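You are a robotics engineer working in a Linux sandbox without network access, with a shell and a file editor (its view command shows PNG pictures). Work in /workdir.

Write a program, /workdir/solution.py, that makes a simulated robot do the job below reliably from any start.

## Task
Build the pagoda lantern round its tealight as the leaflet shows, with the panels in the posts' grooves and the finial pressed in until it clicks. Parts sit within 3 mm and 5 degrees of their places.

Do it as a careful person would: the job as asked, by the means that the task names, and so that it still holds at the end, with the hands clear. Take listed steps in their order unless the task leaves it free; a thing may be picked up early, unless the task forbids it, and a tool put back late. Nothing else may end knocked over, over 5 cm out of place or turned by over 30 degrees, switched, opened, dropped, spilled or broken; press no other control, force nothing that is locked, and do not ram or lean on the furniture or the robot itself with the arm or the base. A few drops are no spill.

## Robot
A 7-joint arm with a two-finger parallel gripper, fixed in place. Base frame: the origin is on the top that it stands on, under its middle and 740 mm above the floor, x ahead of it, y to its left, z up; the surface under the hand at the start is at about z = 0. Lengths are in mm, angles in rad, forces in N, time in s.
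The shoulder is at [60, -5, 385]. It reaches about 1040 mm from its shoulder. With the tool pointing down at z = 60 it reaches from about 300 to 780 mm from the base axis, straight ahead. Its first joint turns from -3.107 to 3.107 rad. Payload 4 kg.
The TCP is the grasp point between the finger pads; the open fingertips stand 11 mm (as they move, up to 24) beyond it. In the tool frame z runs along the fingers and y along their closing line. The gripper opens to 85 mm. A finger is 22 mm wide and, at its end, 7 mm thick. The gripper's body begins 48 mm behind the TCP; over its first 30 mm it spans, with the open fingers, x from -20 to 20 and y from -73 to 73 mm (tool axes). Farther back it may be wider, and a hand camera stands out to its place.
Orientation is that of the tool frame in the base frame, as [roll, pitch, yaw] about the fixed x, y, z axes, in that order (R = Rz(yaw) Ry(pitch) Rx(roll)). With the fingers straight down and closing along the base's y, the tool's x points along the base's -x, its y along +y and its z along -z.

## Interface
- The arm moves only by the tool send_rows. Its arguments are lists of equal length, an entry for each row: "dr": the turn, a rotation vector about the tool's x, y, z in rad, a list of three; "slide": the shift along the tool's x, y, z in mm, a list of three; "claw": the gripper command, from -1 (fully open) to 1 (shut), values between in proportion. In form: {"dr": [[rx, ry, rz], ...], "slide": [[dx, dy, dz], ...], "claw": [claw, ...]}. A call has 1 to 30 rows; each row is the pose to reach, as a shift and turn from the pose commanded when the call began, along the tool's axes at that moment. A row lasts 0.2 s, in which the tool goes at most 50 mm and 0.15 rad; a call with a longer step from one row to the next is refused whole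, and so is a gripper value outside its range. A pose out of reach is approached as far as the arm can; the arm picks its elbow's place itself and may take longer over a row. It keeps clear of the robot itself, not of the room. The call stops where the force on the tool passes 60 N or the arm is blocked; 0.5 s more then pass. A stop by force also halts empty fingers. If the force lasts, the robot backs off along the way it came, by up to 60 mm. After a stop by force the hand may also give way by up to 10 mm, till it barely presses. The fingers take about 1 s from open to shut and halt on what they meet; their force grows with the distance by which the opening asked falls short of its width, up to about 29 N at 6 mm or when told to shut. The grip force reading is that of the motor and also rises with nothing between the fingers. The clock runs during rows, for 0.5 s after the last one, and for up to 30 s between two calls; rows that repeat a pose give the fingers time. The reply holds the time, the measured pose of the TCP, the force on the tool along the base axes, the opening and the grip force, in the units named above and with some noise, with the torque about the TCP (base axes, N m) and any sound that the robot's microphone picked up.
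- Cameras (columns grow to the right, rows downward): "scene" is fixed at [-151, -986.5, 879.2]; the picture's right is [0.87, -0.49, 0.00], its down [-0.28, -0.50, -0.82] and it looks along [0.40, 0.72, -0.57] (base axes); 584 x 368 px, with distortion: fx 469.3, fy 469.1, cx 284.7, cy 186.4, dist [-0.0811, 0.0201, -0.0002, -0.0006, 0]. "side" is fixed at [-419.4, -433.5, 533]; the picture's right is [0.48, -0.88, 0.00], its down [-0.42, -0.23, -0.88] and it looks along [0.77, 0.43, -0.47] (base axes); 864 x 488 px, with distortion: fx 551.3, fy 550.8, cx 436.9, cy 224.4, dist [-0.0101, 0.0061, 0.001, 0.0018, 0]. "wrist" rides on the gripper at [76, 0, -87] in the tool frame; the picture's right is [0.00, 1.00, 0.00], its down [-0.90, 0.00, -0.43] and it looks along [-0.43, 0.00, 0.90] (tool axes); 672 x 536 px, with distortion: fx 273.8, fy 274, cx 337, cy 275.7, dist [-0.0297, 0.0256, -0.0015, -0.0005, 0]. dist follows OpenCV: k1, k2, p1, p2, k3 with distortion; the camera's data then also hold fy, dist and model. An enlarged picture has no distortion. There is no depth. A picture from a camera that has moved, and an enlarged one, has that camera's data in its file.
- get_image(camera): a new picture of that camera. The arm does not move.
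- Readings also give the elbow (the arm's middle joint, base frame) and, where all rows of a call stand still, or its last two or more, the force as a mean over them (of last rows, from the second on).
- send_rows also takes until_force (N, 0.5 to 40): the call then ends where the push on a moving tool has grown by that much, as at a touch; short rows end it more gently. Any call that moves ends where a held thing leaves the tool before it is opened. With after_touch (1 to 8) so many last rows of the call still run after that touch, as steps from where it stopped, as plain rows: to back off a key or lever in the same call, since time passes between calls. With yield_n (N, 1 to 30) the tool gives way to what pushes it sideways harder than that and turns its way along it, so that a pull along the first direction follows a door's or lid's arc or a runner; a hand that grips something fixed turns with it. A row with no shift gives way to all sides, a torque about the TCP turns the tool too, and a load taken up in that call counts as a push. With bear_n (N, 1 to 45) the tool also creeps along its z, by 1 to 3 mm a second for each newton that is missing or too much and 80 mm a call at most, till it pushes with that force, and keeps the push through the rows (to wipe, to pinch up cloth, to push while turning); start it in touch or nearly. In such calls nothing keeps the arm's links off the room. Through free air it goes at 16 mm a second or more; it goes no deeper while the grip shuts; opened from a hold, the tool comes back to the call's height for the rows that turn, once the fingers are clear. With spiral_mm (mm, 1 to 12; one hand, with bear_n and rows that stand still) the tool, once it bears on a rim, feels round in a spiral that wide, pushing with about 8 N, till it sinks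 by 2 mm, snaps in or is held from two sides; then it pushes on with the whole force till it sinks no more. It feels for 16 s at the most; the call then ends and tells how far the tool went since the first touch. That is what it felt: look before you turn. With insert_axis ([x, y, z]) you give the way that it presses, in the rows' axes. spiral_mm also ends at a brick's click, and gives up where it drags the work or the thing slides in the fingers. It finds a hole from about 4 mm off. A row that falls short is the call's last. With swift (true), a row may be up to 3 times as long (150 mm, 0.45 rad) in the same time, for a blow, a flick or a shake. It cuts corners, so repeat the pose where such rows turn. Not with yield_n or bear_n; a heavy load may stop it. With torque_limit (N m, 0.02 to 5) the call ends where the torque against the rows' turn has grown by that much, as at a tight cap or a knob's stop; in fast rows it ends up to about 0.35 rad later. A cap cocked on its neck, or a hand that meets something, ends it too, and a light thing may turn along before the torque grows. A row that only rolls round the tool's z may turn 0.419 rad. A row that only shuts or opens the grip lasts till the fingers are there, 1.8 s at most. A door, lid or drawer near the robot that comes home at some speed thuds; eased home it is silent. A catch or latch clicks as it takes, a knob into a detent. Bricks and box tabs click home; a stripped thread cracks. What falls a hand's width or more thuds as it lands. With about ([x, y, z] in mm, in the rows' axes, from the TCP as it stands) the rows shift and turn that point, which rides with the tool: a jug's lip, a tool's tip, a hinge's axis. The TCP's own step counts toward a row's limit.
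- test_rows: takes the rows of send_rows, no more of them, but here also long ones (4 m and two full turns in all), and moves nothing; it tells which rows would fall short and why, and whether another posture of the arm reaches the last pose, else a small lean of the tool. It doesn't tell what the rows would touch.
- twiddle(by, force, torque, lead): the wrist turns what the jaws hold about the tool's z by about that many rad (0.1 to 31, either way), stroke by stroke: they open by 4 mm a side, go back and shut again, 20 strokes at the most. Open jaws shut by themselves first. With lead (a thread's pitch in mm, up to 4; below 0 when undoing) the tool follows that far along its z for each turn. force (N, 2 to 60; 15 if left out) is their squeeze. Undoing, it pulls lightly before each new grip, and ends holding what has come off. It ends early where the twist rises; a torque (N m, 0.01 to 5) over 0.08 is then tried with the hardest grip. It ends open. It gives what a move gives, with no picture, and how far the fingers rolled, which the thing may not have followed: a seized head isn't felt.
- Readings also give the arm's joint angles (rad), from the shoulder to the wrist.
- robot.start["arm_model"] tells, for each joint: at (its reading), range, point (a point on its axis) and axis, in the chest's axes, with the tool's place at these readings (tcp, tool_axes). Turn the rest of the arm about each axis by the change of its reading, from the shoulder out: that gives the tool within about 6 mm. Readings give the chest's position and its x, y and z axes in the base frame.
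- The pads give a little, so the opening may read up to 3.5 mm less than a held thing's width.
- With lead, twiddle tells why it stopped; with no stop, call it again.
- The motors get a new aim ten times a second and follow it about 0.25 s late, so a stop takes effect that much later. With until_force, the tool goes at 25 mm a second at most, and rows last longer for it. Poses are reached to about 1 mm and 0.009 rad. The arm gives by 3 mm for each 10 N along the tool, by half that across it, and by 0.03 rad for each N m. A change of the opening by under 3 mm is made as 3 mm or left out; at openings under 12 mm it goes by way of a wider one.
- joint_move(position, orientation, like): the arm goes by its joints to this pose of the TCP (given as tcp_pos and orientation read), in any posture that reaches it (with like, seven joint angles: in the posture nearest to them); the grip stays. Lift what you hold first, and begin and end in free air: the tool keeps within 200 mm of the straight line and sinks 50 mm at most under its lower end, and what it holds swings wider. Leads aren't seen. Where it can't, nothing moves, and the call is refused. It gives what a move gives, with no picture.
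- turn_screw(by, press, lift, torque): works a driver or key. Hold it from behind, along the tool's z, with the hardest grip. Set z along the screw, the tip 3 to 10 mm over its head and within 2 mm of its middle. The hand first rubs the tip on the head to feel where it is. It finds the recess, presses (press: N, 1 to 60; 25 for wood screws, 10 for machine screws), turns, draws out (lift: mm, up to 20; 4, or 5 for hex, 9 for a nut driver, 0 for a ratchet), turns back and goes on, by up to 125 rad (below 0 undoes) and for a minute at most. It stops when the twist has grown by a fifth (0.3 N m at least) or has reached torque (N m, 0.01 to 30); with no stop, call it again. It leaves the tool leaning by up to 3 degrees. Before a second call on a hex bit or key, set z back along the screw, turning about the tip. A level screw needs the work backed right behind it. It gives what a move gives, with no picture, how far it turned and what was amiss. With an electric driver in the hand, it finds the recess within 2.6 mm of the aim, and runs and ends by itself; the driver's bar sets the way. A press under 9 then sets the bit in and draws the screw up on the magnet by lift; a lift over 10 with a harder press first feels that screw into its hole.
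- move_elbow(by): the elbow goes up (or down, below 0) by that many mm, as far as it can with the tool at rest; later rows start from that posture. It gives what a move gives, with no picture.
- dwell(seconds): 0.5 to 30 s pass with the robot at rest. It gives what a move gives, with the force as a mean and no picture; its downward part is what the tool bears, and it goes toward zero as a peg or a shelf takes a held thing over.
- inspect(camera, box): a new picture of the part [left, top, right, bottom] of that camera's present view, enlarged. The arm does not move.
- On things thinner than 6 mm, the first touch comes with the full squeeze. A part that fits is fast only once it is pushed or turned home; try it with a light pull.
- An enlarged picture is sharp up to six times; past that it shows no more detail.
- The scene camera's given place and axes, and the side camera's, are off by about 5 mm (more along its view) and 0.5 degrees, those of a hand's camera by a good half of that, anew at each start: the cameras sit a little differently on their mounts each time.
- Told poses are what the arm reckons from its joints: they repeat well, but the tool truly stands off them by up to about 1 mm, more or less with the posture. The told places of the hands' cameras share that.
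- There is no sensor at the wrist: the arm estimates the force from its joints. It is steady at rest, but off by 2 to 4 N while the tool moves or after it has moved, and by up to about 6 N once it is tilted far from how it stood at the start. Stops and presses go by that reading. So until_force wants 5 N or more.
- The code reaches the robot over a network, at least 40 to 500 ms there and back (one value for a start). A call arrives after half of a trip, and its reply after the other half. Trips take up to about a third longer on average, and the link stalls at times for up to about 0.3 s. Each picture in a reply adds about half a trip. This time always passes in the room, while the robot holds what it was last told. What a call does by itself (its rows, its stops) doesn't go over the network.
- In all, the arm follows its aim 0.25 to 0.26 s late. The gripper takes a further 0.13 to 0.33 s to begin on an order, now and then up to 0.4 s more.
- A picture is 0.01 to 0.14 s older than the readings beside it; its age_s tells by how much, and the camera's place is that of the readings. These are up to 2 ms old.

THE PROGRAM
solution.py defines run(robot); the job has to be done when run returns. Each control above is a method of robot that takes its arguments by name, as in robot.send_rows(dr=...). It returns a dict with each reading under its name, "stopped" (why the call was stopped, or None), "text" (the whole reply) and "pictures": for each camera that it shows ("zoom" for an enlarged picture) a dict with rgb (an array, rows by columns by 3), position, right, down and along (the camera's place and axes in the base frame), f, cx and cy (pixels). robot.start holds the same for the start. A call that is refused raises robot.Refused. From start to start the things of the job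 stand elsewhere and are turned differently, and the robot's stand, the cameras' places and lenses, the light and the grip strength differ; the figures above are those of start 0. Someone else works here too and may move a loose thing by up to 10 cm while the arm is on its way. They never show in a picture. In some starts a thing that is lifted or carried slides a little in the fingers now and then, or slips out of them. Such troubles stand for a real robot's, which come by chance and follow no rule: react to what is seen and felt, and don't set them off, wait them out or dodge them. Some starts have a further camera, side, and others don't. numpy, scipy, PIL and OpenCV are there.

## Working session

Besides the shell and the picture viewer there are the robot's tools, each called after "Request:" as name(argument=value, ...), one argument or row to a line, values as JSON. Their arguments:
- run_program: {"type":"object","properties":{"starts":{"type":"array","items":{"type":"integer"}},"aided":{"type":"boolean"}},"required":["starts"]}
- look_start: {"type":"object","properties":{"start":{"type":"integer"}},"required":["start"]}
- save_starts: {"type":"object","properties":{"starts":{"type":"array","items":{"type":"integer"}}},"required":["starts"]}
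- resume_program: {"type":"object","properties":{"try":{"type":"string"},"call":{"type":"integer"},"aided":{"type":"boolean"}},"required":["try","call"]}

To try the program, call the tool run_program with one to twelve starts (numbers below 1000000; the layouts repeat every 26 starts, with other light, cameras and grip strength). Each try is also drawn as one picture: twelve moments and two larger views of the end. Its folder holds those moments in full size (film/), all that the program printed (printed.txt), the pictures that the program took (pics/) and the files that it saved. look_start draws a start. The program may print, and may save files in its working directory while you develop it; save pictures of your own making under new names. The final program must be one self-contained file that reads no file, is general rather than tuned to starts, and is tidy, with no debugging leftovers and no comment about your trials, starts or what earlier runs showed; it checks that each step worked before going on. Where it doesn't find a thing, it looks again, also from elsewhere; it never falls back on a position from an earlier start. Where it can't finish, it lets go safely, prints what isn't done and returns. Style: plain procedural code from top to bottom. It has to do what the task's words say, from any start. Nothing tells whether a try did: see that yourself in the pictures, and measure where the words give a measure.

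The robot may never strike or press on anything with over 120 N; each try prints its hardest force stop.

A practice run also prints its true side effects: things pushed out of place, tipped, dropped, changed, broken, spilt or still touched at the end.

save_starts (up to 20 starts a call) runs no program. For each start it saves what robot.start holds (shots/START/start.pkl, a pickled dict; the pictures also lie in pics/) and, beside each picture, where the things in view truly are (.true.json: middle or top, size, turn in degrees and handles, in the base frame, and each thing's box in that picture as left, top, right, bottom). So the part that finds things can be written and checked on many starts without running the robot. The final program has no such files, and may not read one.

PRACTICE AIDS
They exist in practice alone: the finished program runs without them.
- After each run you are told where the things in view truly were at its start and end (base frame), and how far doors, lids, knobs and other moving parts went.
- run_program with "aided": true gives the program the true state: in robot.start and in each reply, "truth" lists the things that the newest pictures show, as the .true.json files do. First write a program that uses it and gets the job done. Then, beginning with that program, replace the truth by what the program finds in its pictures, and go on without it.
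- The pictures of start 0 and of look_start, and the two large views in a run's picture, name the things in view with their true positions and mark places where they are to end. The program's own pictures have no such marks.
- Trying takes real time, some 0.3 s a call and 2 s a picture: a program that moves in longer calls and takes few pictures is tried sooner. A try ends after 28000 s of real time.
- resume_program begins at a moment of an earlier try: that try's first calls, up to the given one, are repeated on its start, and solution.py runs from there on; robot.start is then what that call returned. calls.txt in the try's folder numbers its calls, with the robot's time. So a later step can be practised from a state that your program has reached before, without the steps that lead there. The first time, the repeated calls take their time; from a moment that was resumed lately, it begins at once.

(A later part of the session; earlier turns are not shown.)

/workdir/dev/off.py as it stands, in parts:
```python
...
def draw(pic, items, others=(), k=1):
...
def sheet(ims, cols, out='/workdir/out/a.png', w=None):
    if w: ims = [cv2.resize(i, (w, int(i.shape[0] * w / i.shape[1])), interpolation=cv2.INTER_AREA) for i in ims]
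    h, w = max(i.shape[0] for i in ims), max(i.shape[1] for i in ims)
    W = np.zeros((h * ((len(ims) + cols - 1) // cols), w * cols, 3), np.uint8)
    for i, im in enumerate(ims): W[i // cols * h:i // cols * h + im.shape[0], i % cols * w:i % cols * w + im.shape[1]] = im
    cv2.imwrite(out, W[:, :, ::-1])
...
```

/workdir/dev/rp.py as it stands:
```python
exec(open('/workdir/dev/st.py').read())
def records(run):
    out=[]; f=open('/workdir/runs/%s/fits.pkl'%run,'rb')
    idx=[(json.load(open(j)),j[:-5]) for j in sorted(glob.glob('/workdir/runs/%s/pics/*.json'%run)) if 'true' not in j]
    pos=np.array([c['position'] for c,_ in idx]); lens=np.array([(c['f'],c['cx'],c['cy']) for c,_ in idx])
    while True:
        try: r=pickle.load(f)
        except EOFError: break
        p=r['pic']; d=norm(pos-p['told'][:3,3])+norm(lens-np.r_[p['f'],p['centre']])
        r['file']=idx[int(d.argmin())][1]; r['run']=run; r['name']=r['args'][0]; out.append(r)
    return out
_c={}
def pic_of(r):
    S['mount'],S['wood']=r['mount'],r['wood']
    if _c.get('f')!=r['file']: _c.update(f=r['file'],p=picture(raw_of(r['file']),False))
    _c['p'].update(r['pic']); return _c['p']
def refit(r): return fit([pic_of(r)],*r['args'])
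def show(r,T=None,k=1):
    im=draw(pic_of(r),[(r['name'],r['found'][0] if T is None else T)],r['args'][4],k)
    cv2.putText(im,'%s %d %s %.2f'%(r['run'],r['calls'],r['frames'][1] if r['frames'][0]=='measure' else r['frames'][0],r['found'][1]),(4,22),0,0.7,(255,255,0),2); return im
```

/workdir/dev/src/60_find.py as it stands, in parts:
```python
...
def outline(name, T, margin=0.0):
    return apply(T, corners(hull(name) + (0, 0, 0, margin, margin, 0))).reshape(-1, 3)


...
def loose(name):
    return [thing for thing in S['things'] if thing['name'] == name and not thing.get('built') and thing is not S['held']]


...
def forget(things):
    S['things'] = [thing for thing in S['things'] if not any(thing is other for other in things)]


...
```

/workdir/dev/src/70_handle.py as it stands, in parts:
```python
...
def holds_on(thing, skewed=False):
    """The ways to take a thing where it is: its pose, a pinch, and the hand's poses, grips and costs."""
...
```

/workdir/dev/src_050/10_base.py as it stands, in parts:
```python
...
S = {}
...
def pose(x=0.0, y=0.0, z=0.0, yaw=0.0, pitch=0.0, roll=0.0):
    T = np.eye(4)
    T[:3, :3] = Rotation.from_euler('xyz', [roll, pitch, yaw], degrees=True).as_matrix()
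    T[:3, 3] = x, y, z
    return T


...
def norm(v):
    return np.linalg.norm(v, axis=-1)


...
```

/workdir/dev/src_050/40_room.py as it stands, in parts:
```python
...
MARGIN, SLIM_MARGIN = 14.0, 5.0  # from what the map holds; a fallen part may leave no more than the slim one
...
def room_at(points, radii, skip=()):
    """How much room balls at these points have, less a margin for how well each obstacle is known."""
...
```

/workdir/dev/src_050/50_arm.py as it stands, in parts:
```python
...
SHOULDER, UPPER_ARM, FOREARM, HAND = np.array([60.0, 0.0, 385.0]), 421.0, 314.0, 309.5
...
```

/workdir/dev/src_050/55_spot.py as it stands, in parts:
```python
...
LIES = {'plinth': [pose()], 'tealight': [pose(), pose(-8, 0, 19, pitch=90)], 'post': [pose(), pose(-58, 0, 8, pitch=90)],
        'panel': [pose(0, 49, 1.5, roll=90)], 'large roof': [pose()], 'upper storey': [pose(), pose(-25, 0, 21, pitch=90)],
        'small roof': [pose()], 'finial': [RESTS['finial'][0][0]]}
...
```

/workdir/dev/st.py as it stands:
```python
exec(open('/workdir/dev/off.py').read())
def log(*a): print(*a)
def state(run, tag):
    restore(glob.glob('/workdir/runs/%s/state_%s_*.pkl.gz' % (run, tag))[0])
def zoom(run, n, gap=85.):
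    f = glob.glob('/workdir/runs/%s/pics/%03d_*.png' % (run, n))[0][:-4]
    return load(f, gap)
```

```bash
cd /workdir; cat > dev/t37.py <<'EOF'
import sys
exec(open('/workdir/dev/rp.py').read())
R=records(sys.argv[1]); ims=[]
for c in map(int,sys.argv[2].split(',')):
    rs=[r for r in R if r['calls']==c and r['name']=='finial']
    r=max(rs,key=lambda r:r['found'][1]); p=pic_of(r)
    ims+=[p['rgb'].astype(np.uint8),draw(p,[('finial',r['found'][0])],r['args'][4],1)]
    print(c,r['found'][1],p['f'])
sheet(ims,4,w=480)
EOF
python3 dev/t37.py 052_start144 379,394,452,457; sed -n '/^def tones/,/^def search/p' dev/src/30_vision.py
```

```text
379 0.7263157894736842 937.4
394 0.4095238095238095 994.7
452 0.6481481481481481 1360.3
457 0.5204081632653061 1000.1
def tones(pic):
    """Warmth and yellowness of each pixel, measured against the table's wood."""
    if 'tones' not in pic:
        r, g, b = np.log(cv2.GaussianBlur(np.float32(pic['rgb']), (0, 0), 0.7) + 6).transpose(2, 0, 1)
        red, blue = pic.get('wood') or S['wood']
        pic['tones'] = (r - b - red - blue, (g - b - blue) - 1.25 * (r - g - red))
    return pic['tones']


def colour(pic, name):
    """How much each pixel looks like that colour, from 0 to 1."""
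    if name not in pic:
        warmth, yellow = tones(pic)
        if name == 'pale':
            found = step_up(warmth, 0.0, -0.45)
        elif name == 'blue':
            found = step_up(yellow, -0.02, -0.12) * step_up(warmth, -0.5, -0.7)
        elif name == 'navy':
            found = step_up(yellow, -0.08, -0.3) * step_up(warmth, 0.0, -0.3)
        elif name == 'pit':
            grey = pic['rgb'].mean(axis=2).astype(np.uint8)
            wood = cv2.blur((warmth > -0.3).astype(np.float32), (21, 21))
            found = step_up(grey / (cv2.medianBlur(grey, 21) + 1.0), 0.8, 0.5) * step_up(wood, 0.7, 0.9)
        else:
            found = step_up(yellow, 0.12, 0.3) * step_up(warmth, -0.35, -0.1)
        pic[name] = found.astype(np.float32)
    return pic[name]


def fingertip(gap):
    """How far the fingertips stand beyond the TCP at that opening."""
    return float(np.sqrt(57.5 ** 2 - (gap / 2 - 5.7) ** 2) - 33.2)


def hand_boxes(gap):
    tip, inner = fingertip(gap), gap / 2
    boxes = [block(38, 40, -145, -70), block(20, 40, -75, -47)]
    for s in (1, -1):
        boxes += [block(11, 3.75, tip - 37.5, tip, y=s * (inner + 3.75)),
                  block(9, 4, tip - 37.5, tip - 6, y=s * (inner + 10)),
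                  block(19.5, 16, -75, tip - 37, y=s * (inner + 16.5)),
                  block(14, 20, -90, tip - 45, y=s * min(inner + 26, 53))]
    return boxes


def corners(boxes):
    signs = np.array([(a, b, c) for a in (-1, 1) for b in (-1, 1) for c in (-1, 1)])
    return boxes[:, None, :3] + boxes[:, None, 3:] * signs


def fill_box(image, pic, box, value):
    """Paint a box, given by its corners, into an image of the picture's size."""
    if (apply(inv(eye(pic)), box)[:, 2] > 5).all():
        cv2.fillConvexPoly(image, cv2.convexHull(np.rint(project(pic, box)).astype(np.int32)), float(value))
    return image


def unmasked(pic):
    """1 where the picture shows the room and 0 where it shows the hand or the robot's stand."""
    mask = np.ones(pic['rgb'].shape[:2], np.float32)
    for box in corners(STAND):
        fill_box(mask, pic, box, 0)
    if pic['hand'] is not None:
        for box in apply(pic['hand'], corners(np.array(hand_boxes(pic['gap'])[1:]) + (0, 0, 0, 2, 2, 2))):
            fill_box(mask, pic, box, 0)
    return mask


def hidden(origin, points, T, boxes, margin):
    """Which points are hidden from the origin by these boxes, which stand at pose T."""
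    if not len(points) or not len(boxes):
        return np.zeros(len(points), bool)
    back, boxes = inv(T), np.array(boxes)
    start = apply(back, origin)
    way = (apply(back, points) - start)[:, None]
    way = np.where(np.abs(way) < 1e-9, 1e-9, way)
    half = np.maximum(boxes[:, 3:] + margin, 0.05)
    a, b = (boxes[:, :3] - half - start) / way, (boxes[:, :3] + half - start) / way
    enter, leave = np.minimum(a, b).max(axis=2), np.maximum(a, b).min(axis=2)
    return ((enter < leave) & (enter < 1) & (leave > 0)).any(axis=1)


def in_sight(pic, points, others=()):
    """Which points the picture shows, with the hand and the other things (pose, boxes) in the way."""
    origin = eye(pic)[:3, 3]
    seen = within(pic, project(pic, points), 4)
    if pic['hand'] is not None:
        seen[seen] = ~hidden(origin, points[seen], pic['hand'], hand_boxes(pic['gap']), 0.4)
    for T, boxes in others:
        seen[seen] = ~hidden(origin, points[seen], T, boxes, 0.5)
    return seen


# ---------------------------------------------------------------- fitting a shape to pictures

def ball_outlines(balls, origin):
    """Points, outward normals and directions of the outline of a chain of balls on the z axis."""
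    rows = []
    for z, radius in balls:
        view = origin - z * Z
        distance = norm(view)
        view = view / distance
        a = np.cross(view, X if abs(view[0]) < 0.9 else Y)
        a /= norm(a)
        angle = np.linspace(0, 2 * np.pi, int(8 + 5 * radius), endpoint=False)[:, None]
        out = np.cos(angle) * a + np.sin(angle) * np.cross(view, a)
        rows.append(np.hstack([z * Z + radius * (out + view * radius / distance), out, np.cross(view, out)]))
    return np.vstack(rows).reshape(-1, 3, 3).transpose(1, 0, 2)


def contour(pic, model, T, others=()):
    """The model's edges as the picture should show them: the points in the part's frame, their
    pixels, their normals in the picture (outward), and whether the colour changes across them."""
    origin = apply(inv(T), eye(pic)[:3, 3])
    rows = model['edges']
    point, way, face_a, face_b, rounding, kind = *rows[:, :12].reshape(-1, 4, 3).transpose(1, 0, 2), *rows[:, 12:].T
    view = origin - point
    view /= norm(view)[:, None]
    facing_a, facing_b = (face_a * view).sum(axis=1), (face_b * view).sum(axis=1)
    bounding = (facing_a > 0) != (facing_b > 0)
    across = np.cross(way, view)
    across /= norm(across)[:, None] + 1e-9
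    between = face_a + face_b
    out = np.where(((kind == RIM) & ~bounding)[:, None], face_b - face_a, between)
    across *= np.where((across * out).sum(axis=1) < 0, -1, 1)[:, None]
    bulge = np.where(bounding[:, None], across, between / norm(between)[:, None])
    point = point + rounding[:, None] * (bulge - between)
    coloured = (kind == RIM) | ((kind != PLAIN) & bounding)
    keep = (bounding | ((facing_a > 0) & (kind != SMOOTH))) & (np.abs((way * view).sum(axis=1)) < 0.99)
    point, way, across, coloured = point[keep], way[keep], across[keep], coloured[keep]
    if 'balls' in model:
        more, out, along = ball_outlines(model['balls'], origin)
        point, way, across = np.vstack([point, more]), np.vstack([way, along]), np.vstack([across, out])
        coloured = np.r_[coloured, np.ones(len(more), bool)]
        ray = (point - origin) / norm(point - origin)[:, None]
        miss = norm(np.cross(model['balls'][:, :1] * Z - origin, ray[:, None]))
        keep = (miss > model['balls'][:, 1] - 0.1).all(axis=1)
        point, way, across, coloured = point[keep], way[keep], across[keep], coloured[keep]
    keep = ~hidden(origin, point + 0.15 * across, np.eye(4), model['solids'], -0.1)
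    keep &= in_sight(pic, apply(T, point), others)
    point, way, across, coloured = point[keep], way[keep], across[keep], coloured[keep]
    uv = project(pic, apply(T, point))
    along = project(pic, apply(T, point + 0.1 * way)) - uv
    normal = along[:, ::-1] * (1, -1) / (norm(along)[:, None] + 1e-12)
    normal *= np.where(((project(pic, apply(T, point + 0.1 * across)) - uv) * normal).sum(axis=1) < 0, -1, 1)[:, None]
    return point, uv, normal, coloured


def pixel_motion(pic, T, points):
    """How the points' pixels move with a small shift and turn of the frame T that they are given in."""
    C = inv(eye(pic)) @ T
    local = apply(C, points)
    moves = np.concatenate([np.tile(np.eye(3), (len(points), 1, 1)), np.cross(np.eye(3), points[:, None])], axis=1)
    moves = moves @ C[:3, :3].T
    depth = local[:, None, 2:]
    return (pic['f'] * (moves[..., :2] - local[:, None, :2] * moves[..., 2:] / depth) / depth).transpose(0, 2, 1)


def edge_offsets(pic, uv, normal, reach):
    """How far along each normal the nearest clear edge lies, in pixels, and how strong it is."""
    steps = np.arange(-np.ceil(reach) - 3, np.ceil(reach) + 3.1, 0.5)
    profile = 0
    for side in (-1.2, 0, 1.2):
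        at = (uv[:, None] + steps[:, None] * normal[:, None] + side * normal[:, None, ::-1] * (1, -1)).astype(np.float32)
        profile = profile + cv2.remap(pic['rgb'], at[..., 0], at[..., 1], cv2.INTER_LINEAR, borderMode=cv2.BORDER_REPLICATE) / 3
    slope = norm(ndimage.gaussian_filter1d(profile, 1.4, axis=1, order=1, mode='nearest')) * 2
    peak = (slope[:, 1:-1] >= slope[:, :-2]) & (slope[:, 1:-1] > slope[:, 2:]) & (np.abs(steps[1:-1]) <= reach)
    merit = np.where(peak, slope[:, 1:-1] * np.exp(-(steps[1:-1] / reach) ** 2), 0)
    best, row = merit.argmax(axis=1) + 1, np.arange(len(uv))
    before, at, after = slope[row, best - 1], slope[row, best], slope[row, best + 1]
    offset = steps[best] + 0.25 * np.clip((after - before) / (2 * at - before - after + 1e-6), -1, 1)
    shade = np.clip(130 / (profile.mean(axis=(1, 2)) + 10), 1, 1.8)
    return offset, np.where(merit.max(axis=1) > 0, at * shade, 0)


def edge_energy(pic, blur):
    key = ('energy', blur)
    if key not in pic:
        smooth = cv2.GaussianBlur(pic['rgb'], (0, 0), 0.8)
        gx, gy = cv2.Sobel(smooth, -1, 1, 0, scale=1 / 8), cv2.Sobel(smooth, -1, 0, 1, scale=1 / 8)
        xx, xy, yy = (gx * gx).sum(axis=2), (gx * gy).sum(axis=2), (gy * gy).sum(axis=2)
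        field = np.dstack([xx - yy, 2 * xy]) / (xx + yy + 60)[..., None]
        pic[key] = cv2.GaussianBlur(field, (0, 0), blur) * np.float32(np.hypot(blur, 1.5) / 1.5)
    return pic[key]


def search(pics, model, frame, local, spread, others):
```

View /workdir/out/a.png

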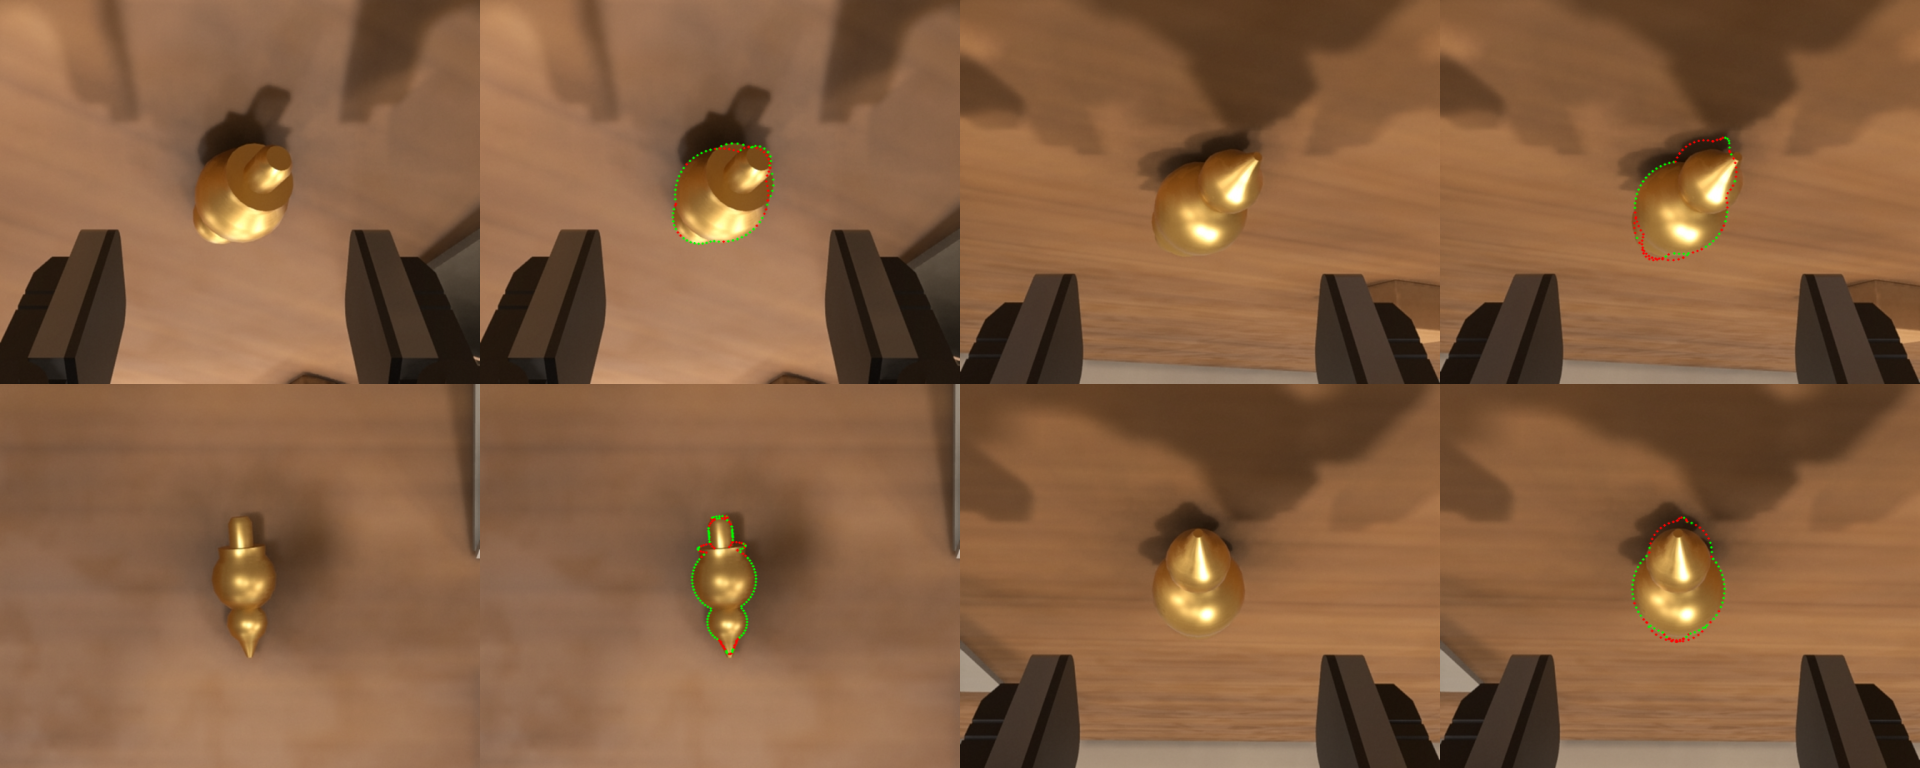

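```bash
cd /workdir; cat > dev/t38.py <<'EOF'
import sys
exec(open('/workdir/dev/st.py').read())
def log(*a): pass
rng=np.random.default_rng(1)
for run in sys.argv[1:]:
    state(run,'13'); S['margin']=SLIM_MARGIN
    f=loose('finial')[0]
    def best(h): return min((k[4].min() for k in h),default=np.inf)
    own=(round(best(holds_on(f)),1),round(best(holds_on(f,True)),1))
    forget([f]); n=np.zeros(3,int)
    while n[0]<40:
        p=np.r_[rng.uniform(0,750),rng.uniform(-500,650),0]
        if norm(p-SHOULDER*(1,1,0))>720: continue
        t=dict(name='finial',pose=pose(*p,rng.uniform(0,360))@LIES['finial'][0])
        if room_at(outline('finial',t['pose'])+(0,0,6),np.zeros(24)).min()<0: continue
        n+=(1,best(holds_on(t))<np.inf,best(holds_on(t,True))<np.inf)
    print(run,own,n)
EOF
ls runs | grep -E "^(048|051)_" | xargs -P 8 -n 3 python3 dev/t38.py 2>&1 | sed 's/np.float64//g' | sort | head -30
```

```text
048_start104 ((3.9), (3.9)) [40 34 39]
048_start105 ((9.1), (9.1)) [40 34 37]
048_start106 ((5.0), (5.0)) [40 33 39]
048_start107 ((5.5), (5.5)) [40 37 38]
048_start108 ((5.4), (5.4)) [40 32 38]
048_start109 ((9.3), (9.3)) [40 34 38]
048_start110 ((5.6), (5.6)) [40 36 37]
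048_start111 ((5.0), (5.0)) [40 33 36]
048_start112 ((12.4), (12.4)) [40 35 38]
048_start113 ((5.0), (5.0)) [40 35 40]
048_start114 ((25.0), (20.7)) [40 36 39]
048_start115 ((11.2), (11.2)) [40 34 36]
051_start128 ((8.5), (8.5)) [40 37 40]
051_start129 ((12.5), (12.5)) [40 36 39]
051_start132 ((5.0), (5.0)) [40 35 38]
051_start133 ((5.5), (5.5)) [40 37 38]
051_start136 ((5.5), (5.5)) [40 36 39]
051_start137 ((5.0), (5.0)) [40 33 38]
051_start141 ((11.3), (11.3)) [40 32 38]
051_start143 ((5.1), (5.1)) [40 35 39]
051_start144 ((13.6), (12.6)) [40 36 40]
051_start145 ((4.5), (4.5)) [40 34 39]
051_start148 ((7.9), (7.9)) [40 29 35]
051_start150 ((2.8), (2.8)) [40 37 39]
```

```bash
cd /workdir; ls dev/src; wc -l dev/src/*; cat dev/src/70_handle.py
```

```text
10_base.py
20_models.py
30_vision.py
40_room.py
50_arm.py
55_spot.py
60_find.py
70_handle.py
80_run.py
89_log.py
    80 dev/src/10_base.py
   162 dev/src/20_models.py
   304 dev/src/30_vision.py
   106 dev/src/40_room.py
   336 dev/src/50_arm.py
   145 dev/src/55_spot.py
   264 dev/src/60_find.py
   407 dev/src/70_handle.py
   261 dev/src/80_run.py
    91 dev/src/89_log.py
  2156 total


# ---------------------------------------------------------------- taking parts
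# A pinch: the point on the part between the pads, how far toward the part's foot the fingertips
# may go from there, the part's width, the openings asked before and for the grip, the turn of the
# closing line from the part's y, and how far short of its seat the part is let go. The tealight
# is a thin cup that the full squeeze would dent.

Pinch = namedtuple('Pinch', 'point room width opening grip turn short', defaults=(0, 0, 0))
PINCH = {'tealight': Pinch(13 * Z, 5.5, 38, 48, 34.5), 'post': Pinch(103 * Z, 30, 16, 26),
         'panel': Pinch(86 * Z, 30, 3, 13), 'large roof': Pinch(49 * Z, 7.5, 54, 64),
         'upper storey': Pinch(38 * Z, 20, 42, 52), 'small roof': Pinch(40 * Z, 7, 24, 34),
         'finial': Pinch(FINIAL_BALL * Z, 10, 21.6, 44, short=3)}
SKEW_PINCH = {'upper storey': Pinch(38 * Z, 20, 58, 68), 'finial': PINCH['finial']}
FALLEN_PINCH = {'post': [Pinch(z * Z, 30, 16, 26) for z in (110, 86, 70)],
                'panel': [Pinch(z * Z, 30, PANEL_WIDTH, 85, turn=90, short=129 - z) for z in (84, 66)]}
LEANS = (0, *(s * lean for lean in (8, *range(16, 71, 6)) for s in (1, -1)))
PAD_POINTS = np.array([(0, inward) for inward in np.arange(11, 4, -0.5)] + [(s * across, 4.5) for across in range(1, 9) for s in (1, -1)])
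Way = namedtuple('Way', 'cost thing pose pinch pick goal')


def backed(hands, distance):
    return hands @ pose(z=-distance)


def overreach(hand, down, room):
    """By how much the fingertips pass the room in that direction, for each of the pad points."""
    x, _, z = down @ hand[:3, :3]
    return np.maximum(11 * abs(x) - PAD_POINTS[:, 0] * x + PAD_POINTS[:, 1] * z - room, 0)


def grasps(name, T, pinch, skews=(0,)):
    """The poses of the hand at which it could pinch a part at T, the part's poses in the hand, and
    how unhandy each is. A part that is pinched at a skew is taken to turn square to the pads."""
    point = apply(T, pinch.point)
    height = point[2] - RACK_TOP * (outline(name, T)[:, 2].min() > RACK_TOP - 6)
    axes = np.array([(T @ variant @ pose(yaw=pinch.turn))[:3, 1] for variant in variants(name)])
    axes = axes[np.abs(axes[:, 2]) < np.clip(np.abs(axes[:, 2]).min() + 0.2, 0.45 * (MODELS[name]['turns'] > 0), 0.72)]
    hands, grips, costs = [], [], []
    for skew, axis, lean in product(skews, axes, LEANS):
        roll = -np.degrees(np.arcsin(axis[2]))
        hand = pose(*point, heading(axis) + 90 + skew, 0, 180 + roll) @ pose(pitch=-lean)
        table = overreach(hand, -Z, height - min(1.5, height - 2) - abs(axis[2]) * (pinch.width / 2 + 10))
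        foot = overreach(hand, -T[:3, 2], pinch.room)
        best = np.argmin(10 * table + foot)
        across, inward = PAD_POINTS[best]
        hands.append(raised(hand, max(table[best], foot[best] * (tilt(T) < 30))) @ pose(-across, 0, inward - fingertip(pinch.width)))
        grips.append(inv(hands[-1]) @ pose(*point, skew) @ pose(*-point) @ T)
        costs.append(0.3 * abs(lean) + 0.5 * abs(skew) + 0.5 * abs(roll))
    return np.array(hands).reshape(-1, 4, 4), np.array(grips).reshape(-1, 4, 4), np.array(costs)


def trouble(hands, thing, pinch, rise):
    """How awkward it is to work on the thing at each of these poses and to leave; infinite where it can't be done."""
    cost = np.full(len(hands), np.inf)
    stages = [hands, backed(hands, 25), backed(hands, 50), pose(z=rise) @ hands]
    reach = np.min([slack(stage) for stage in stages], axis=0)
    good, balls = (reach > 0) & (hands[:, 2, 2] < 0), hand_balls(pinch.opening)
    if good.any():
        tips = np.vstack([balls[:FINGER_BALLS], hand_balls(pinch.width)[:FINGER_BALLS]])
        fingers = np.min([clearance(stage[good], tips, (thing,)) for stage in stages], axis=0)
        body = np.min([clearance(stage[good], balls[FINGER_BALLS:], (thing,)) for stage in stages], axis=0)
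        spin = np.degrees(np.abs(posture(hands[good])[0][:, 6]))
        cost[good] = np.where((fingers > 0.3) & (body > 2), 0.4 * np.maximum(30 - reach[good], 0) + 0.02 * spin
                              + np.maximum(16 - body, 0) + np.maximum(6 - fingers, 0), np.inf)
    return cost


def place_trouble(goals, grips, thing, pinch, rise):
    """The same for putting the thing down, by grip and goal. A view along a long part shows it poorly."""
    hands = (pose(z=pinch.short) @ np.array(goals)[None] @ inv(grips)[:, None])
    cost, level = np.full(hands.shape[:2], np.inf), np.abs(hands[..., 2, 1]) < 0.2
    hands = hands[level]
    if len(hands):
        slant = np.degrees(np.arccos(np.clip(-hands[:, 2, 2], -1, 1)))
        end_on = (thing['name'] in ('post', 'panel')) & (hands[:, 2, 0] > 0.5)
        cost[level] = trouble(hands, thing, pinch, rise) + 0.3 * slant + 0.3 * np.maximum(slant - 60, 0) + 12 * end_on
    return cost


def holds_on(thing, skewed=False):
    """The ways to take a thing where it is: its pose, a pinch, and the hand's poses, grips and costs."""
    name, poses = thing['name'], [thing['pose']]
    pinches = [(PINCH[name], (0,))]
    if name in LENGTH and tilt(thing['pose']) > 45:
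        poses.append(end_for_end(name, thing['pose']))
    if tilt(thing['pose']) > 15:
        pinches += [(pinch, (0,)) for pinch in FALLEN_PINCH.get(name, ())]
    if skewed and name in SKEW_PINCH:
        pinches.append((SKEW_PINCH[name], (11, -11, 22, -22, 33, -33, 45, -45)))
    holds = []
    for T, (pinch, skews) in product(poses, pinches):
        picks, grips, cost = grasps(name, T, pinch, skews)
        if len(picks):
            cost += trouble(picks, thing, pinch, 30 if in_rack(thing) else 8) + 8 * (pinch is not PINCH[name])
            for failed in thing.get('failed', ()):
                cost += 25 * (norm((picks[:, :3, :3] - failed[:3, :3]).reshape(-1, 9)) < 0.45)
            good = cost < np.inf
            holds += [(T, pinch, picks[good], grips[good], cost[good])] * bool(good.any())
    return holds


def accessible(hand, balls, thing):
    """Whether a route leads to that pose from high over the table."""
    high = from_polar(np.array([(np.clip(polar(hand)[0], -50, 50), 420, 400, 0, 0, 0)]))[0]
    return route(high, hand, balls, (thing,)) is not None


def plan(thing, holds, goals, rise):
    """The best way to bring a thing to one of the goals, or None. An awkward one is checked for a route."""
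    ways = []
    for T, pinch, picks, grips, cost in holds:
        cost = cost[:, None] + place_trouble(goals, grips, thing, pinch, rise)
        for pick, goal in zip(*np.unravel_index(np.argsort(cost, axis=None)[:8], cost.shape)):
            over = raised(goals[goal], rise) @ inv(grips[pick])
            balls = np.vstack([hand_balls(pinch.width), part_balls(thing['name'], grips[pick])])
            if cost[pick, goal] < 30 or (cost[pick, goal] < np.inf and accessible(over, balls, thing)):
                ways.append(Way(cost[pick, goal], thing, T, pinch, picks[pick], goal))
                log('plan', thing['name'], 'cost', cost[pick, goal], 'pick', polar(picks[pick]).round(), 'place', polar(over).round())
                break
    return min(ways, key=lambda way: way.cost, default=None)


def squared(name, pinch, grip):
    """The pose in the hand that a part has taken as the pads shut on it, unless it has jammed askew."""
    point = apply(grip, pinch.point)
    axis = max(((grip @ variant @ pose(yaw=pinch.turn))[:3, 1] for variant in variants(name)), key=lambda a: a[1])
    jammed = name == 'upper storey' and S['gap'] > PINCH[name].width + 2
    return pose(point[0], 0, point[2]) @ twist(np.r_[0, 0, 0, turn_between(axis, Y) * (not jammed)]) @ pose(*-point) @ grip


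def pinching(name, pinch):
    return max(PINCH[name].width - 4, 1.2) < S['gap'] < pinch.width + 2 and S['reply']['grasp_force'] > 2.5


def holding():
    """Whether the part is still between the fingers. One that is not is let out of the reckoning."""
    thing = S['held']
    if thing is not None and not pinching(thing['name'], S['pinch']):
        log('LOST', thing['name'], desc(S['hand']), 'true', true_of(thing))
        thing['pose'], S['held'] = S['hand'] @ S['grip'], None
    return S['held'] is not None


def lift():
    """Draw the held part up till it is clear of what it stood in, or as far as the stand allows."""
    thing, start = S['held'], S['aim']
    up = (start @ S['grip'])[:3, 2] if 3 < tilt(start @ S['grip']) < 40 else Z
    rises = np.r_[4:25:4, 30:120:8]
    hands, balls = np.array([shifted(start, rise * up) for rise in rises]), load_balls()[0]
    under = (stand_distance(apply(start, balls[:, :3]) + rises[:, None, None] * up) - balls[:, 3]).min(axis=1) < 5
    free = (clearance(hands, part_balls(thing['name'], S['grip']), (thing,)) > 7) & (rises >= 16)
    follow(hands[:min(free.argmax() + 1 if free.any() else 7, max(under.argmax(), 1) if under.any() else len(hands))])


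def take(way):
    """Pinch a thing and lift it. Gives 'held', 'moved' if it is not where it was, 'lost' if it slips out, or 'failed'."""
    _, thing, T, pinch, pick, _ = way
    name, offset, thing['pose'] = thing['name'], inv(T) @ pick, T
    top = outline(name, T)[:, 2].max()
    lowest = apply(pick, [(x, 0, fingertip(pinch.opening)) for x in (-11, 11)])[:, 2].min()
    back = min((top + 10 - lowest) / -pick[2, 2], 50)
    thing.setdefault('failed', []).append(pick)
    set_gap(pinch.opening)
    mind_wrist()
    if not travel(backed(pick, back)):
        log('NO ROUTE to pick', polar(S['hand']).round())
        return 'failed'
    pic = snap(outline(name, T, 8))
    T, share = measure(thing, pic, 2, 3)
    log('take', name, desc(T), 'moved', untwist(inv(thing['pose']) @ T)[:3], share, 'true', true_of(thing))
    if share < 0.7:
        turned, better = measure(thing, pic, 4, 6, (-30, -15, 15, 30))
        log('TURNED', desc(turned), better)
        if better > max(share + 0.08, 0.6):
            thing['pose'], thing['failed'] = turned, []
            return 'failed'
    if share < 0.45:
        return 'moved'
    thing['pose'] = T
    pick = T @ offset
    go(backed(pick, back))
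    stopped = follow(np.concatenate([line(S['aim'], backed(pick, 5), 5), line(backed(pick, 5), pick, 1.7)]), until_force=8)
    if norm(S['hand'][:3, 3] - pick[:3, 3]) < (2 if stopped else 4):
        set_gap(pinch.grip)
        log('gap', S['gap'], S['reply']['grasp_force'], untwist(inv(pick) @ S['hand'])[:3])
        if pinching(name, pinch):
            S.update(held=thing, pinch=pinch, grip=squared(name, pinch, inv(S['hand']) @ T))
            thing['failed'] = []
            lift()
            return 'held' if holding() else 'lost'
    log('TAKE FAILED', stopped, untwist(inv(pick) @ S['hand'])[:3])
    set_gap(pinch.opening)
    go(backed(pick, back), 10)
    return 'failed'


# ---------------------------------------------------------------- putting parts in place

DITHER = [(0, 0), (0, 0), (0, 0), (1, 0), (-1, 0), (0, 0.8), (0, -0.8), (2, 0), (-2, 0), (3, 0), (-3, 0), (0, 1.6), (0, -1.6)]
OUTCOME = {True: 'placed', False: 'failed', None: 'lost'}


def see_held(pic, felt=False):
    """Measure how the held part sits in the fingers: it may have slid down, and the finial's ball may turn
    any way. If the height of the foot was felt, only a much better match overrules that.
    Gives the share of the part seen and whether it has slid."""
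    thing = S['held']
    name, expected = thing['name'], S['hand'] @ S['grip']
    pads, foot = (pose(*apply(expected, point), heading(S['hand'][:3, 1]) - 90) for point in (S['pinch'].point, 0 * Z))
    squeezed = S['hand'] @ np.diag([1, min(S['gap'] / PINCH[name].width, 1), 1, 1]) @ S['grip']
    tries = [(slide, pads, (0.5, 0.3, 2, 0.3, 0.8, 0.4), -0.02 * (slide < 0)) for slide in (0, -5, -10, -15)]
    tries += [(0, pads, (3, 0.5, 6, 0.5, 7, 1), -0.1)] + [(0, pads, (1, 0.5, 1.5, 7, 7, 7), -0.08)] * (name == 'finial')
    tries += [(0, foot, (2, 0.3, 0.5, 0.3, 2, 0.4), 0.2), (0, foot, (3, 0.5, 0.6, 0.5, 7, 1), 0.1)] * felt
    fits = [fit([pic], name, raised(squeezed, slide), raised(frame, slide), spread, in_the_way(thing)) for slide, frame, spread, _ in tries]
    best = np.argmax([found[1] + favour for found, (*_, favour) in zip(fits, tries)])
    T, share, frame = fits[best][0] @ inv(squeezed) @ expected, fits[best][1], tries[best][1]
    d = untwist(inv(frame) @ T @ inv(expected) @ frame)
    log('held', name, d[:3], np.degrees(d[3:]), share, np.array([found[1] for found in fits]))
    if share > 0.45:
        S['grip'], thing['pose'] = inv(S['hand']) @ T, T
    return share, bool(share > 0.45 and frame is pads and abs(d[2]) > 2)


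def move_lantern(base, T):
    """Take it that this part of the lantern stands at T, and the rest of the lantern with it."""
    change = T @ inv(base['pose'])
    for thing in S['things']:
        if thing.get('built'):
            thing['pose'] = change @ thing['pose']


def see_base(pic, base):
    """Measure the part of the lantern that takes the next one. False if it is not where it was."""
    T, share = measure(base, pic, 1.5, 1.0)
    log('base', base['name'], desc(T), untwist(inv(base['pose']) @ T)[:3], share)
    if share > 0.45:
        move_lantern(base, T)
    return share > 0.45


def find_lantern():
    """Look for the lantern from above, as it may have been moved."""
    top = (built('large roof') or built('plinth'))[0]
    standing = [thing for thing in S['things'] if thing.get('built')]
    for spin in (0, 80, -80):
        if look_down_on(middle(top), 330, spin):
            pic = snap()
            everything, S['things'] = S['things'], [thing for thing in S['things'] if not thing.get('built')]
            poses = [T for _, T in guesses([pic], top['name'], 3, middle(top), 160, top['pose'][2, 3])]
            S['things'] = everything
            for T in [top['pose']] + poses:
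                T = min((T @ variant for variant in variants(top['name'])), key=lambda V: norm(untwist(inv(top['pose']) @ V)[3:]))
                T, share = measure(dict(name=top['name'], pose=T), snap(outline(top['name'], T, 14)), 4, 6, (0,), standing)
                log('lantern', desc(T), share)
                if share > 0.55:
                    move_lantern(top, T)
                    return True
    return False


def see_posts(pic):
    for post in built('post'):
        T, share, _ = fit([pic], 'post', post['pose'], post['pose'] @ pose(z=16), (0.3, 0.3, 0.15, 0.5, 0.5, 1.5), in_the_way(post))
        log('  post top', apply(inv(built('plinth')[0]['pose']) @ T, POST_LENGTH * Z), share)
        if share > 0.6:
            post['pose'] = T


def entry_pose(name, seat):
    """Where a part must be as it enters. The posts' heads lead the panels and the large roof."""
    if name not in ('panel', 'large roof'):
        return seat
    heads = np.array([apply(inv(seat) @ post['pose'], POST_LENGTH * Z)[:2] for post in built('post')])
    if name == 'panel':
        heads = heads[np.abs(heads[:, 1]) < 20]
    due = np.sign(heads) * SOCKET_AT * (1, name != 'panel')
    yaw = (due[:, 0] * heads[:, 1] - due[:, 1] * heads[:, 0]).sum() / (due ** 2).sum()
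    return seat @ pose(*heads.mean(axis=0), 0, np.degrees(yaw))


def lower(entry, seat, depth):
    """Line the held part up over its place and lower it till it touches. Gives the height of its
    foot over the seat."""
    out = inv(S['grip'])
    above = max((S['aim'] @ S['grip'])[2, 3] - entry[2, 3] - depth, 12)
    go(raised(entry, depth + above) @ out, 15)
    follow([raised(entry, depth + height) @ out for height in np.r_[above - 4:10:-4, 9, 7, 5.5, 4.5]], until_force=7)
    e = untwist(inv(entry) @ S['hand'] @ S['grip'])  # dev
    log('  lined up', e[:2], np.degrees(e[3:]))
    heights = np.r_[np.arange(depth + 3.5, depth - 3, -0.8), np.arange(depth - 3, 3, -4.8), np.arange(min(3, depth - 3), -4, -1)]
    way = untwist(inv(entry) @ seat)
    hands = np.array([raised(entry @ twist(way * np.clip(1 - h / depth, 0, 1)), h) @ out for h in heights if h > S['pinch'].short - 7])
    for force in (6, 12):
        stopped = follow(hands[min((hands[:, 2, 3] > S['aim'][2, 3]).sum(), len(hands) - 1):], until_force=force)
        e = untwist(inv(seat) @ S['hand'] @ S['grip'])
        log('  lowered', e[:3], np.degrees(e[3:]), bool(stopped), S['reply']['wrist_force'])
        if not (stopped and 2 < e[2] < depth - 3 and holding()):
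            break
    return e[2]


def let_go():
    """Open the fingers and draw them back till they are clear of the part."""
    thing, opening = S['held'], S['pinch'].opening
    thing['pose'], S['held'] = S['hand'] @ S['grip'], None
    points = apply(S['grip'], box_edges(hull(thing['name']), 5))
    between = points[np.abs(points[:, 0]) < 16, 2]
    set_gap(opening)
    go(backed(S['aim'], max(36, fingertip(0) + 4 - between.min(initial=0))), 6)


def seated(thing, seat, least):
    """Look whether a part sits in its place: True, False, or None if less than that share of it is seen there."""
    name = thing['name']
    for again in (False, True):
        if again and not look_down_on(apply(seat, PINCH[name].point), 220):
            break
        pic, frame = snap(outline(name, seat, 8)), seat @ pose(*PINCH[name].point / 2)
        T, share, _ = fit([pic], name, seat, frame, (0.8, 0.8, 1, 0.8, 0.8, 1), in_the_way(thing))
        if share < 0.85:
            other = fit([pic], name, seat, frame, (3, 3, 5, 6, 6, 4), in_the_way(thing))
            T, share = other[:2] if other[1] > share + 0.15 else (T, share)
        off = inv(seat) @ T
        log('placed', name, desc(off), share, 'true', true_of(dict(thing, pose=T)))
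        if share > least:
            thing['pose'] = T
            return bool(norm(off[:2, 3]) < 2.8 and off[2, 3] < (7 if name == 'finial' else 2.8)
                        and tilt(off) < {'post': 4.5, 'finial': 12}.get(name, 2.5))
    return None


def put(base, local, depth, view):
    """Put the held part on its base at that pose in the base's frame; it goes in by depth. Where its
    height in the fingers is in doubt, its foot is first set on the rim to feel that; a roof's is seen well.
    Gives 'placed', 'lost' or 'failed'."""
    thing = S['held']
    name, doubt, felt = thing['name'], False, False
    for dither in DITHER:
        over = raised(base['pose'] @ local, depth + view[2]) @ inv(S['grip'])
        away, outward = np.cross(over[:3, 1], Z), base['pose'][:3, :2] @ local[:2, 3] / SOCKET_AT
        aside = view[0] * away + view[1] * outward
        there = any(travel(shifted(over, part * aside)) for part in (1, 0.5, 0) if holding())
        if not holding():
            return 'lost'
        if not there:
            log('NO ROUTE to place', polar(S['hand']).round())
            return 'failed'
        thing['pose'] = S['hand'] @ S['grip']
        pic = snap(np.vstack([outline(name, thing['pose'], 3), outline(base['name'], base['pose'], 3)]))
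        share, slid = see_held(pic, felt)
        felt = felt and not slid
        doubt = (doubt or slid or share < 0.45) and not ('roof' in name and share > 0.65)
        base_hidden = S['pinch'].width == PANEL_WIDTH
        if not base_hidden and not see_base(pic, base):
            before = base['pose']
            if not find_lantern():
                return 'failed' if holding() else 'lost'
            if norm(before[:3, 3] - base['pose'][:3, 3]) > 3 or not travel(over):
                continue
        if name in ('panel', 'large roof'):
            see_posts(pic)
        feeling = doubt and not felt
        seat, on_rim = base['pose'] @ local, 5 * feeling * over[:3, 1]
        entry = shifted(entry_pose(name, seat), dither[0] * away + dither[1] * over[:3, 1])
        S['clicked'] = False
        height = lower(shifted(entry, on_rim), shifted(seat, on_rim), depth)
        if not holding():
            return OUTCOME[seated(thing, seat, 0.68)]
        if not feeling and height < (depth - 2.5 if felt else max(depth - 10, 2.5 + S['pinch'].short)):
            let_go()
            return OUTCOME[seated(thing, seat, 0.5)]
        log('MISSED', name, height, 'feeling' * feeling)
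        doubt, felt = True, bool(feeling or height > depth - 2.5)
        if felt:
            S['grip'] = inv(S['hand']) @ raised(S['hand'] @ S['grip'], depth - height)
        go(raised(S['aim'], view[2] + (0 if felt else depth - height)), 3)
    return 'failed'


def press_home(finial):
    """Press the finial's tip down with a shut fingertip till it clicks."""
    set_gap(0)
    for _ in range(3):
        if S['clicked']:
            break
        tip = apply(finial['pose'], 48 * Z)
        bearing = heading(tip - SHOULDER)
        hands = [hand_pose(tip, bearing + spin, lean) @ pose(0, 3.5, -fingertip(0))
                 for lean in (0, 8, -8, 16, -16) for spin in (0, 45, -45, 90, -90, 135, -135)]
        if not first_clear([raised(T, 22) for T in hands], 8):
            return False
        over = inv(finial['pose']) @ raised(S['aim'], -22)
        T, share, _ = fit([snap(outline('finial', finial['pose'], 12))], 'finial', finial['pose'], finial['pose'],
                          (0.8, 0.8, 1, 1.5, 1.5, 0.01), in_the_way(finial))
        log('finial', desc(T), share)
        touch = shifted(finial['pose'] @ over, (apply(T, 48 * Z) - tip) * (share > 0.5))
        go(raised(touch, 6), 5)
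        go(raised(touch, -8), 1, until_force=6)
        log('touch', S['hand'][:3, 3] - touch[:3, 3], S['reply']['wrist_force'])
        start = S['aim']
        for depth in np.arange(3, 18, 2.0):
            if S['reply']['wrist_force'][2] > (25 if S['clicked'] else 48) or go(raised(start, -depth), 1):
                break
            log('press', depth, S['hand'][:3, 3] - touch[:3, 3], S['reply']['wrist_force'], S['clicked'])
        go(raised(touch, 22), 4)
    return S['clicked']
```

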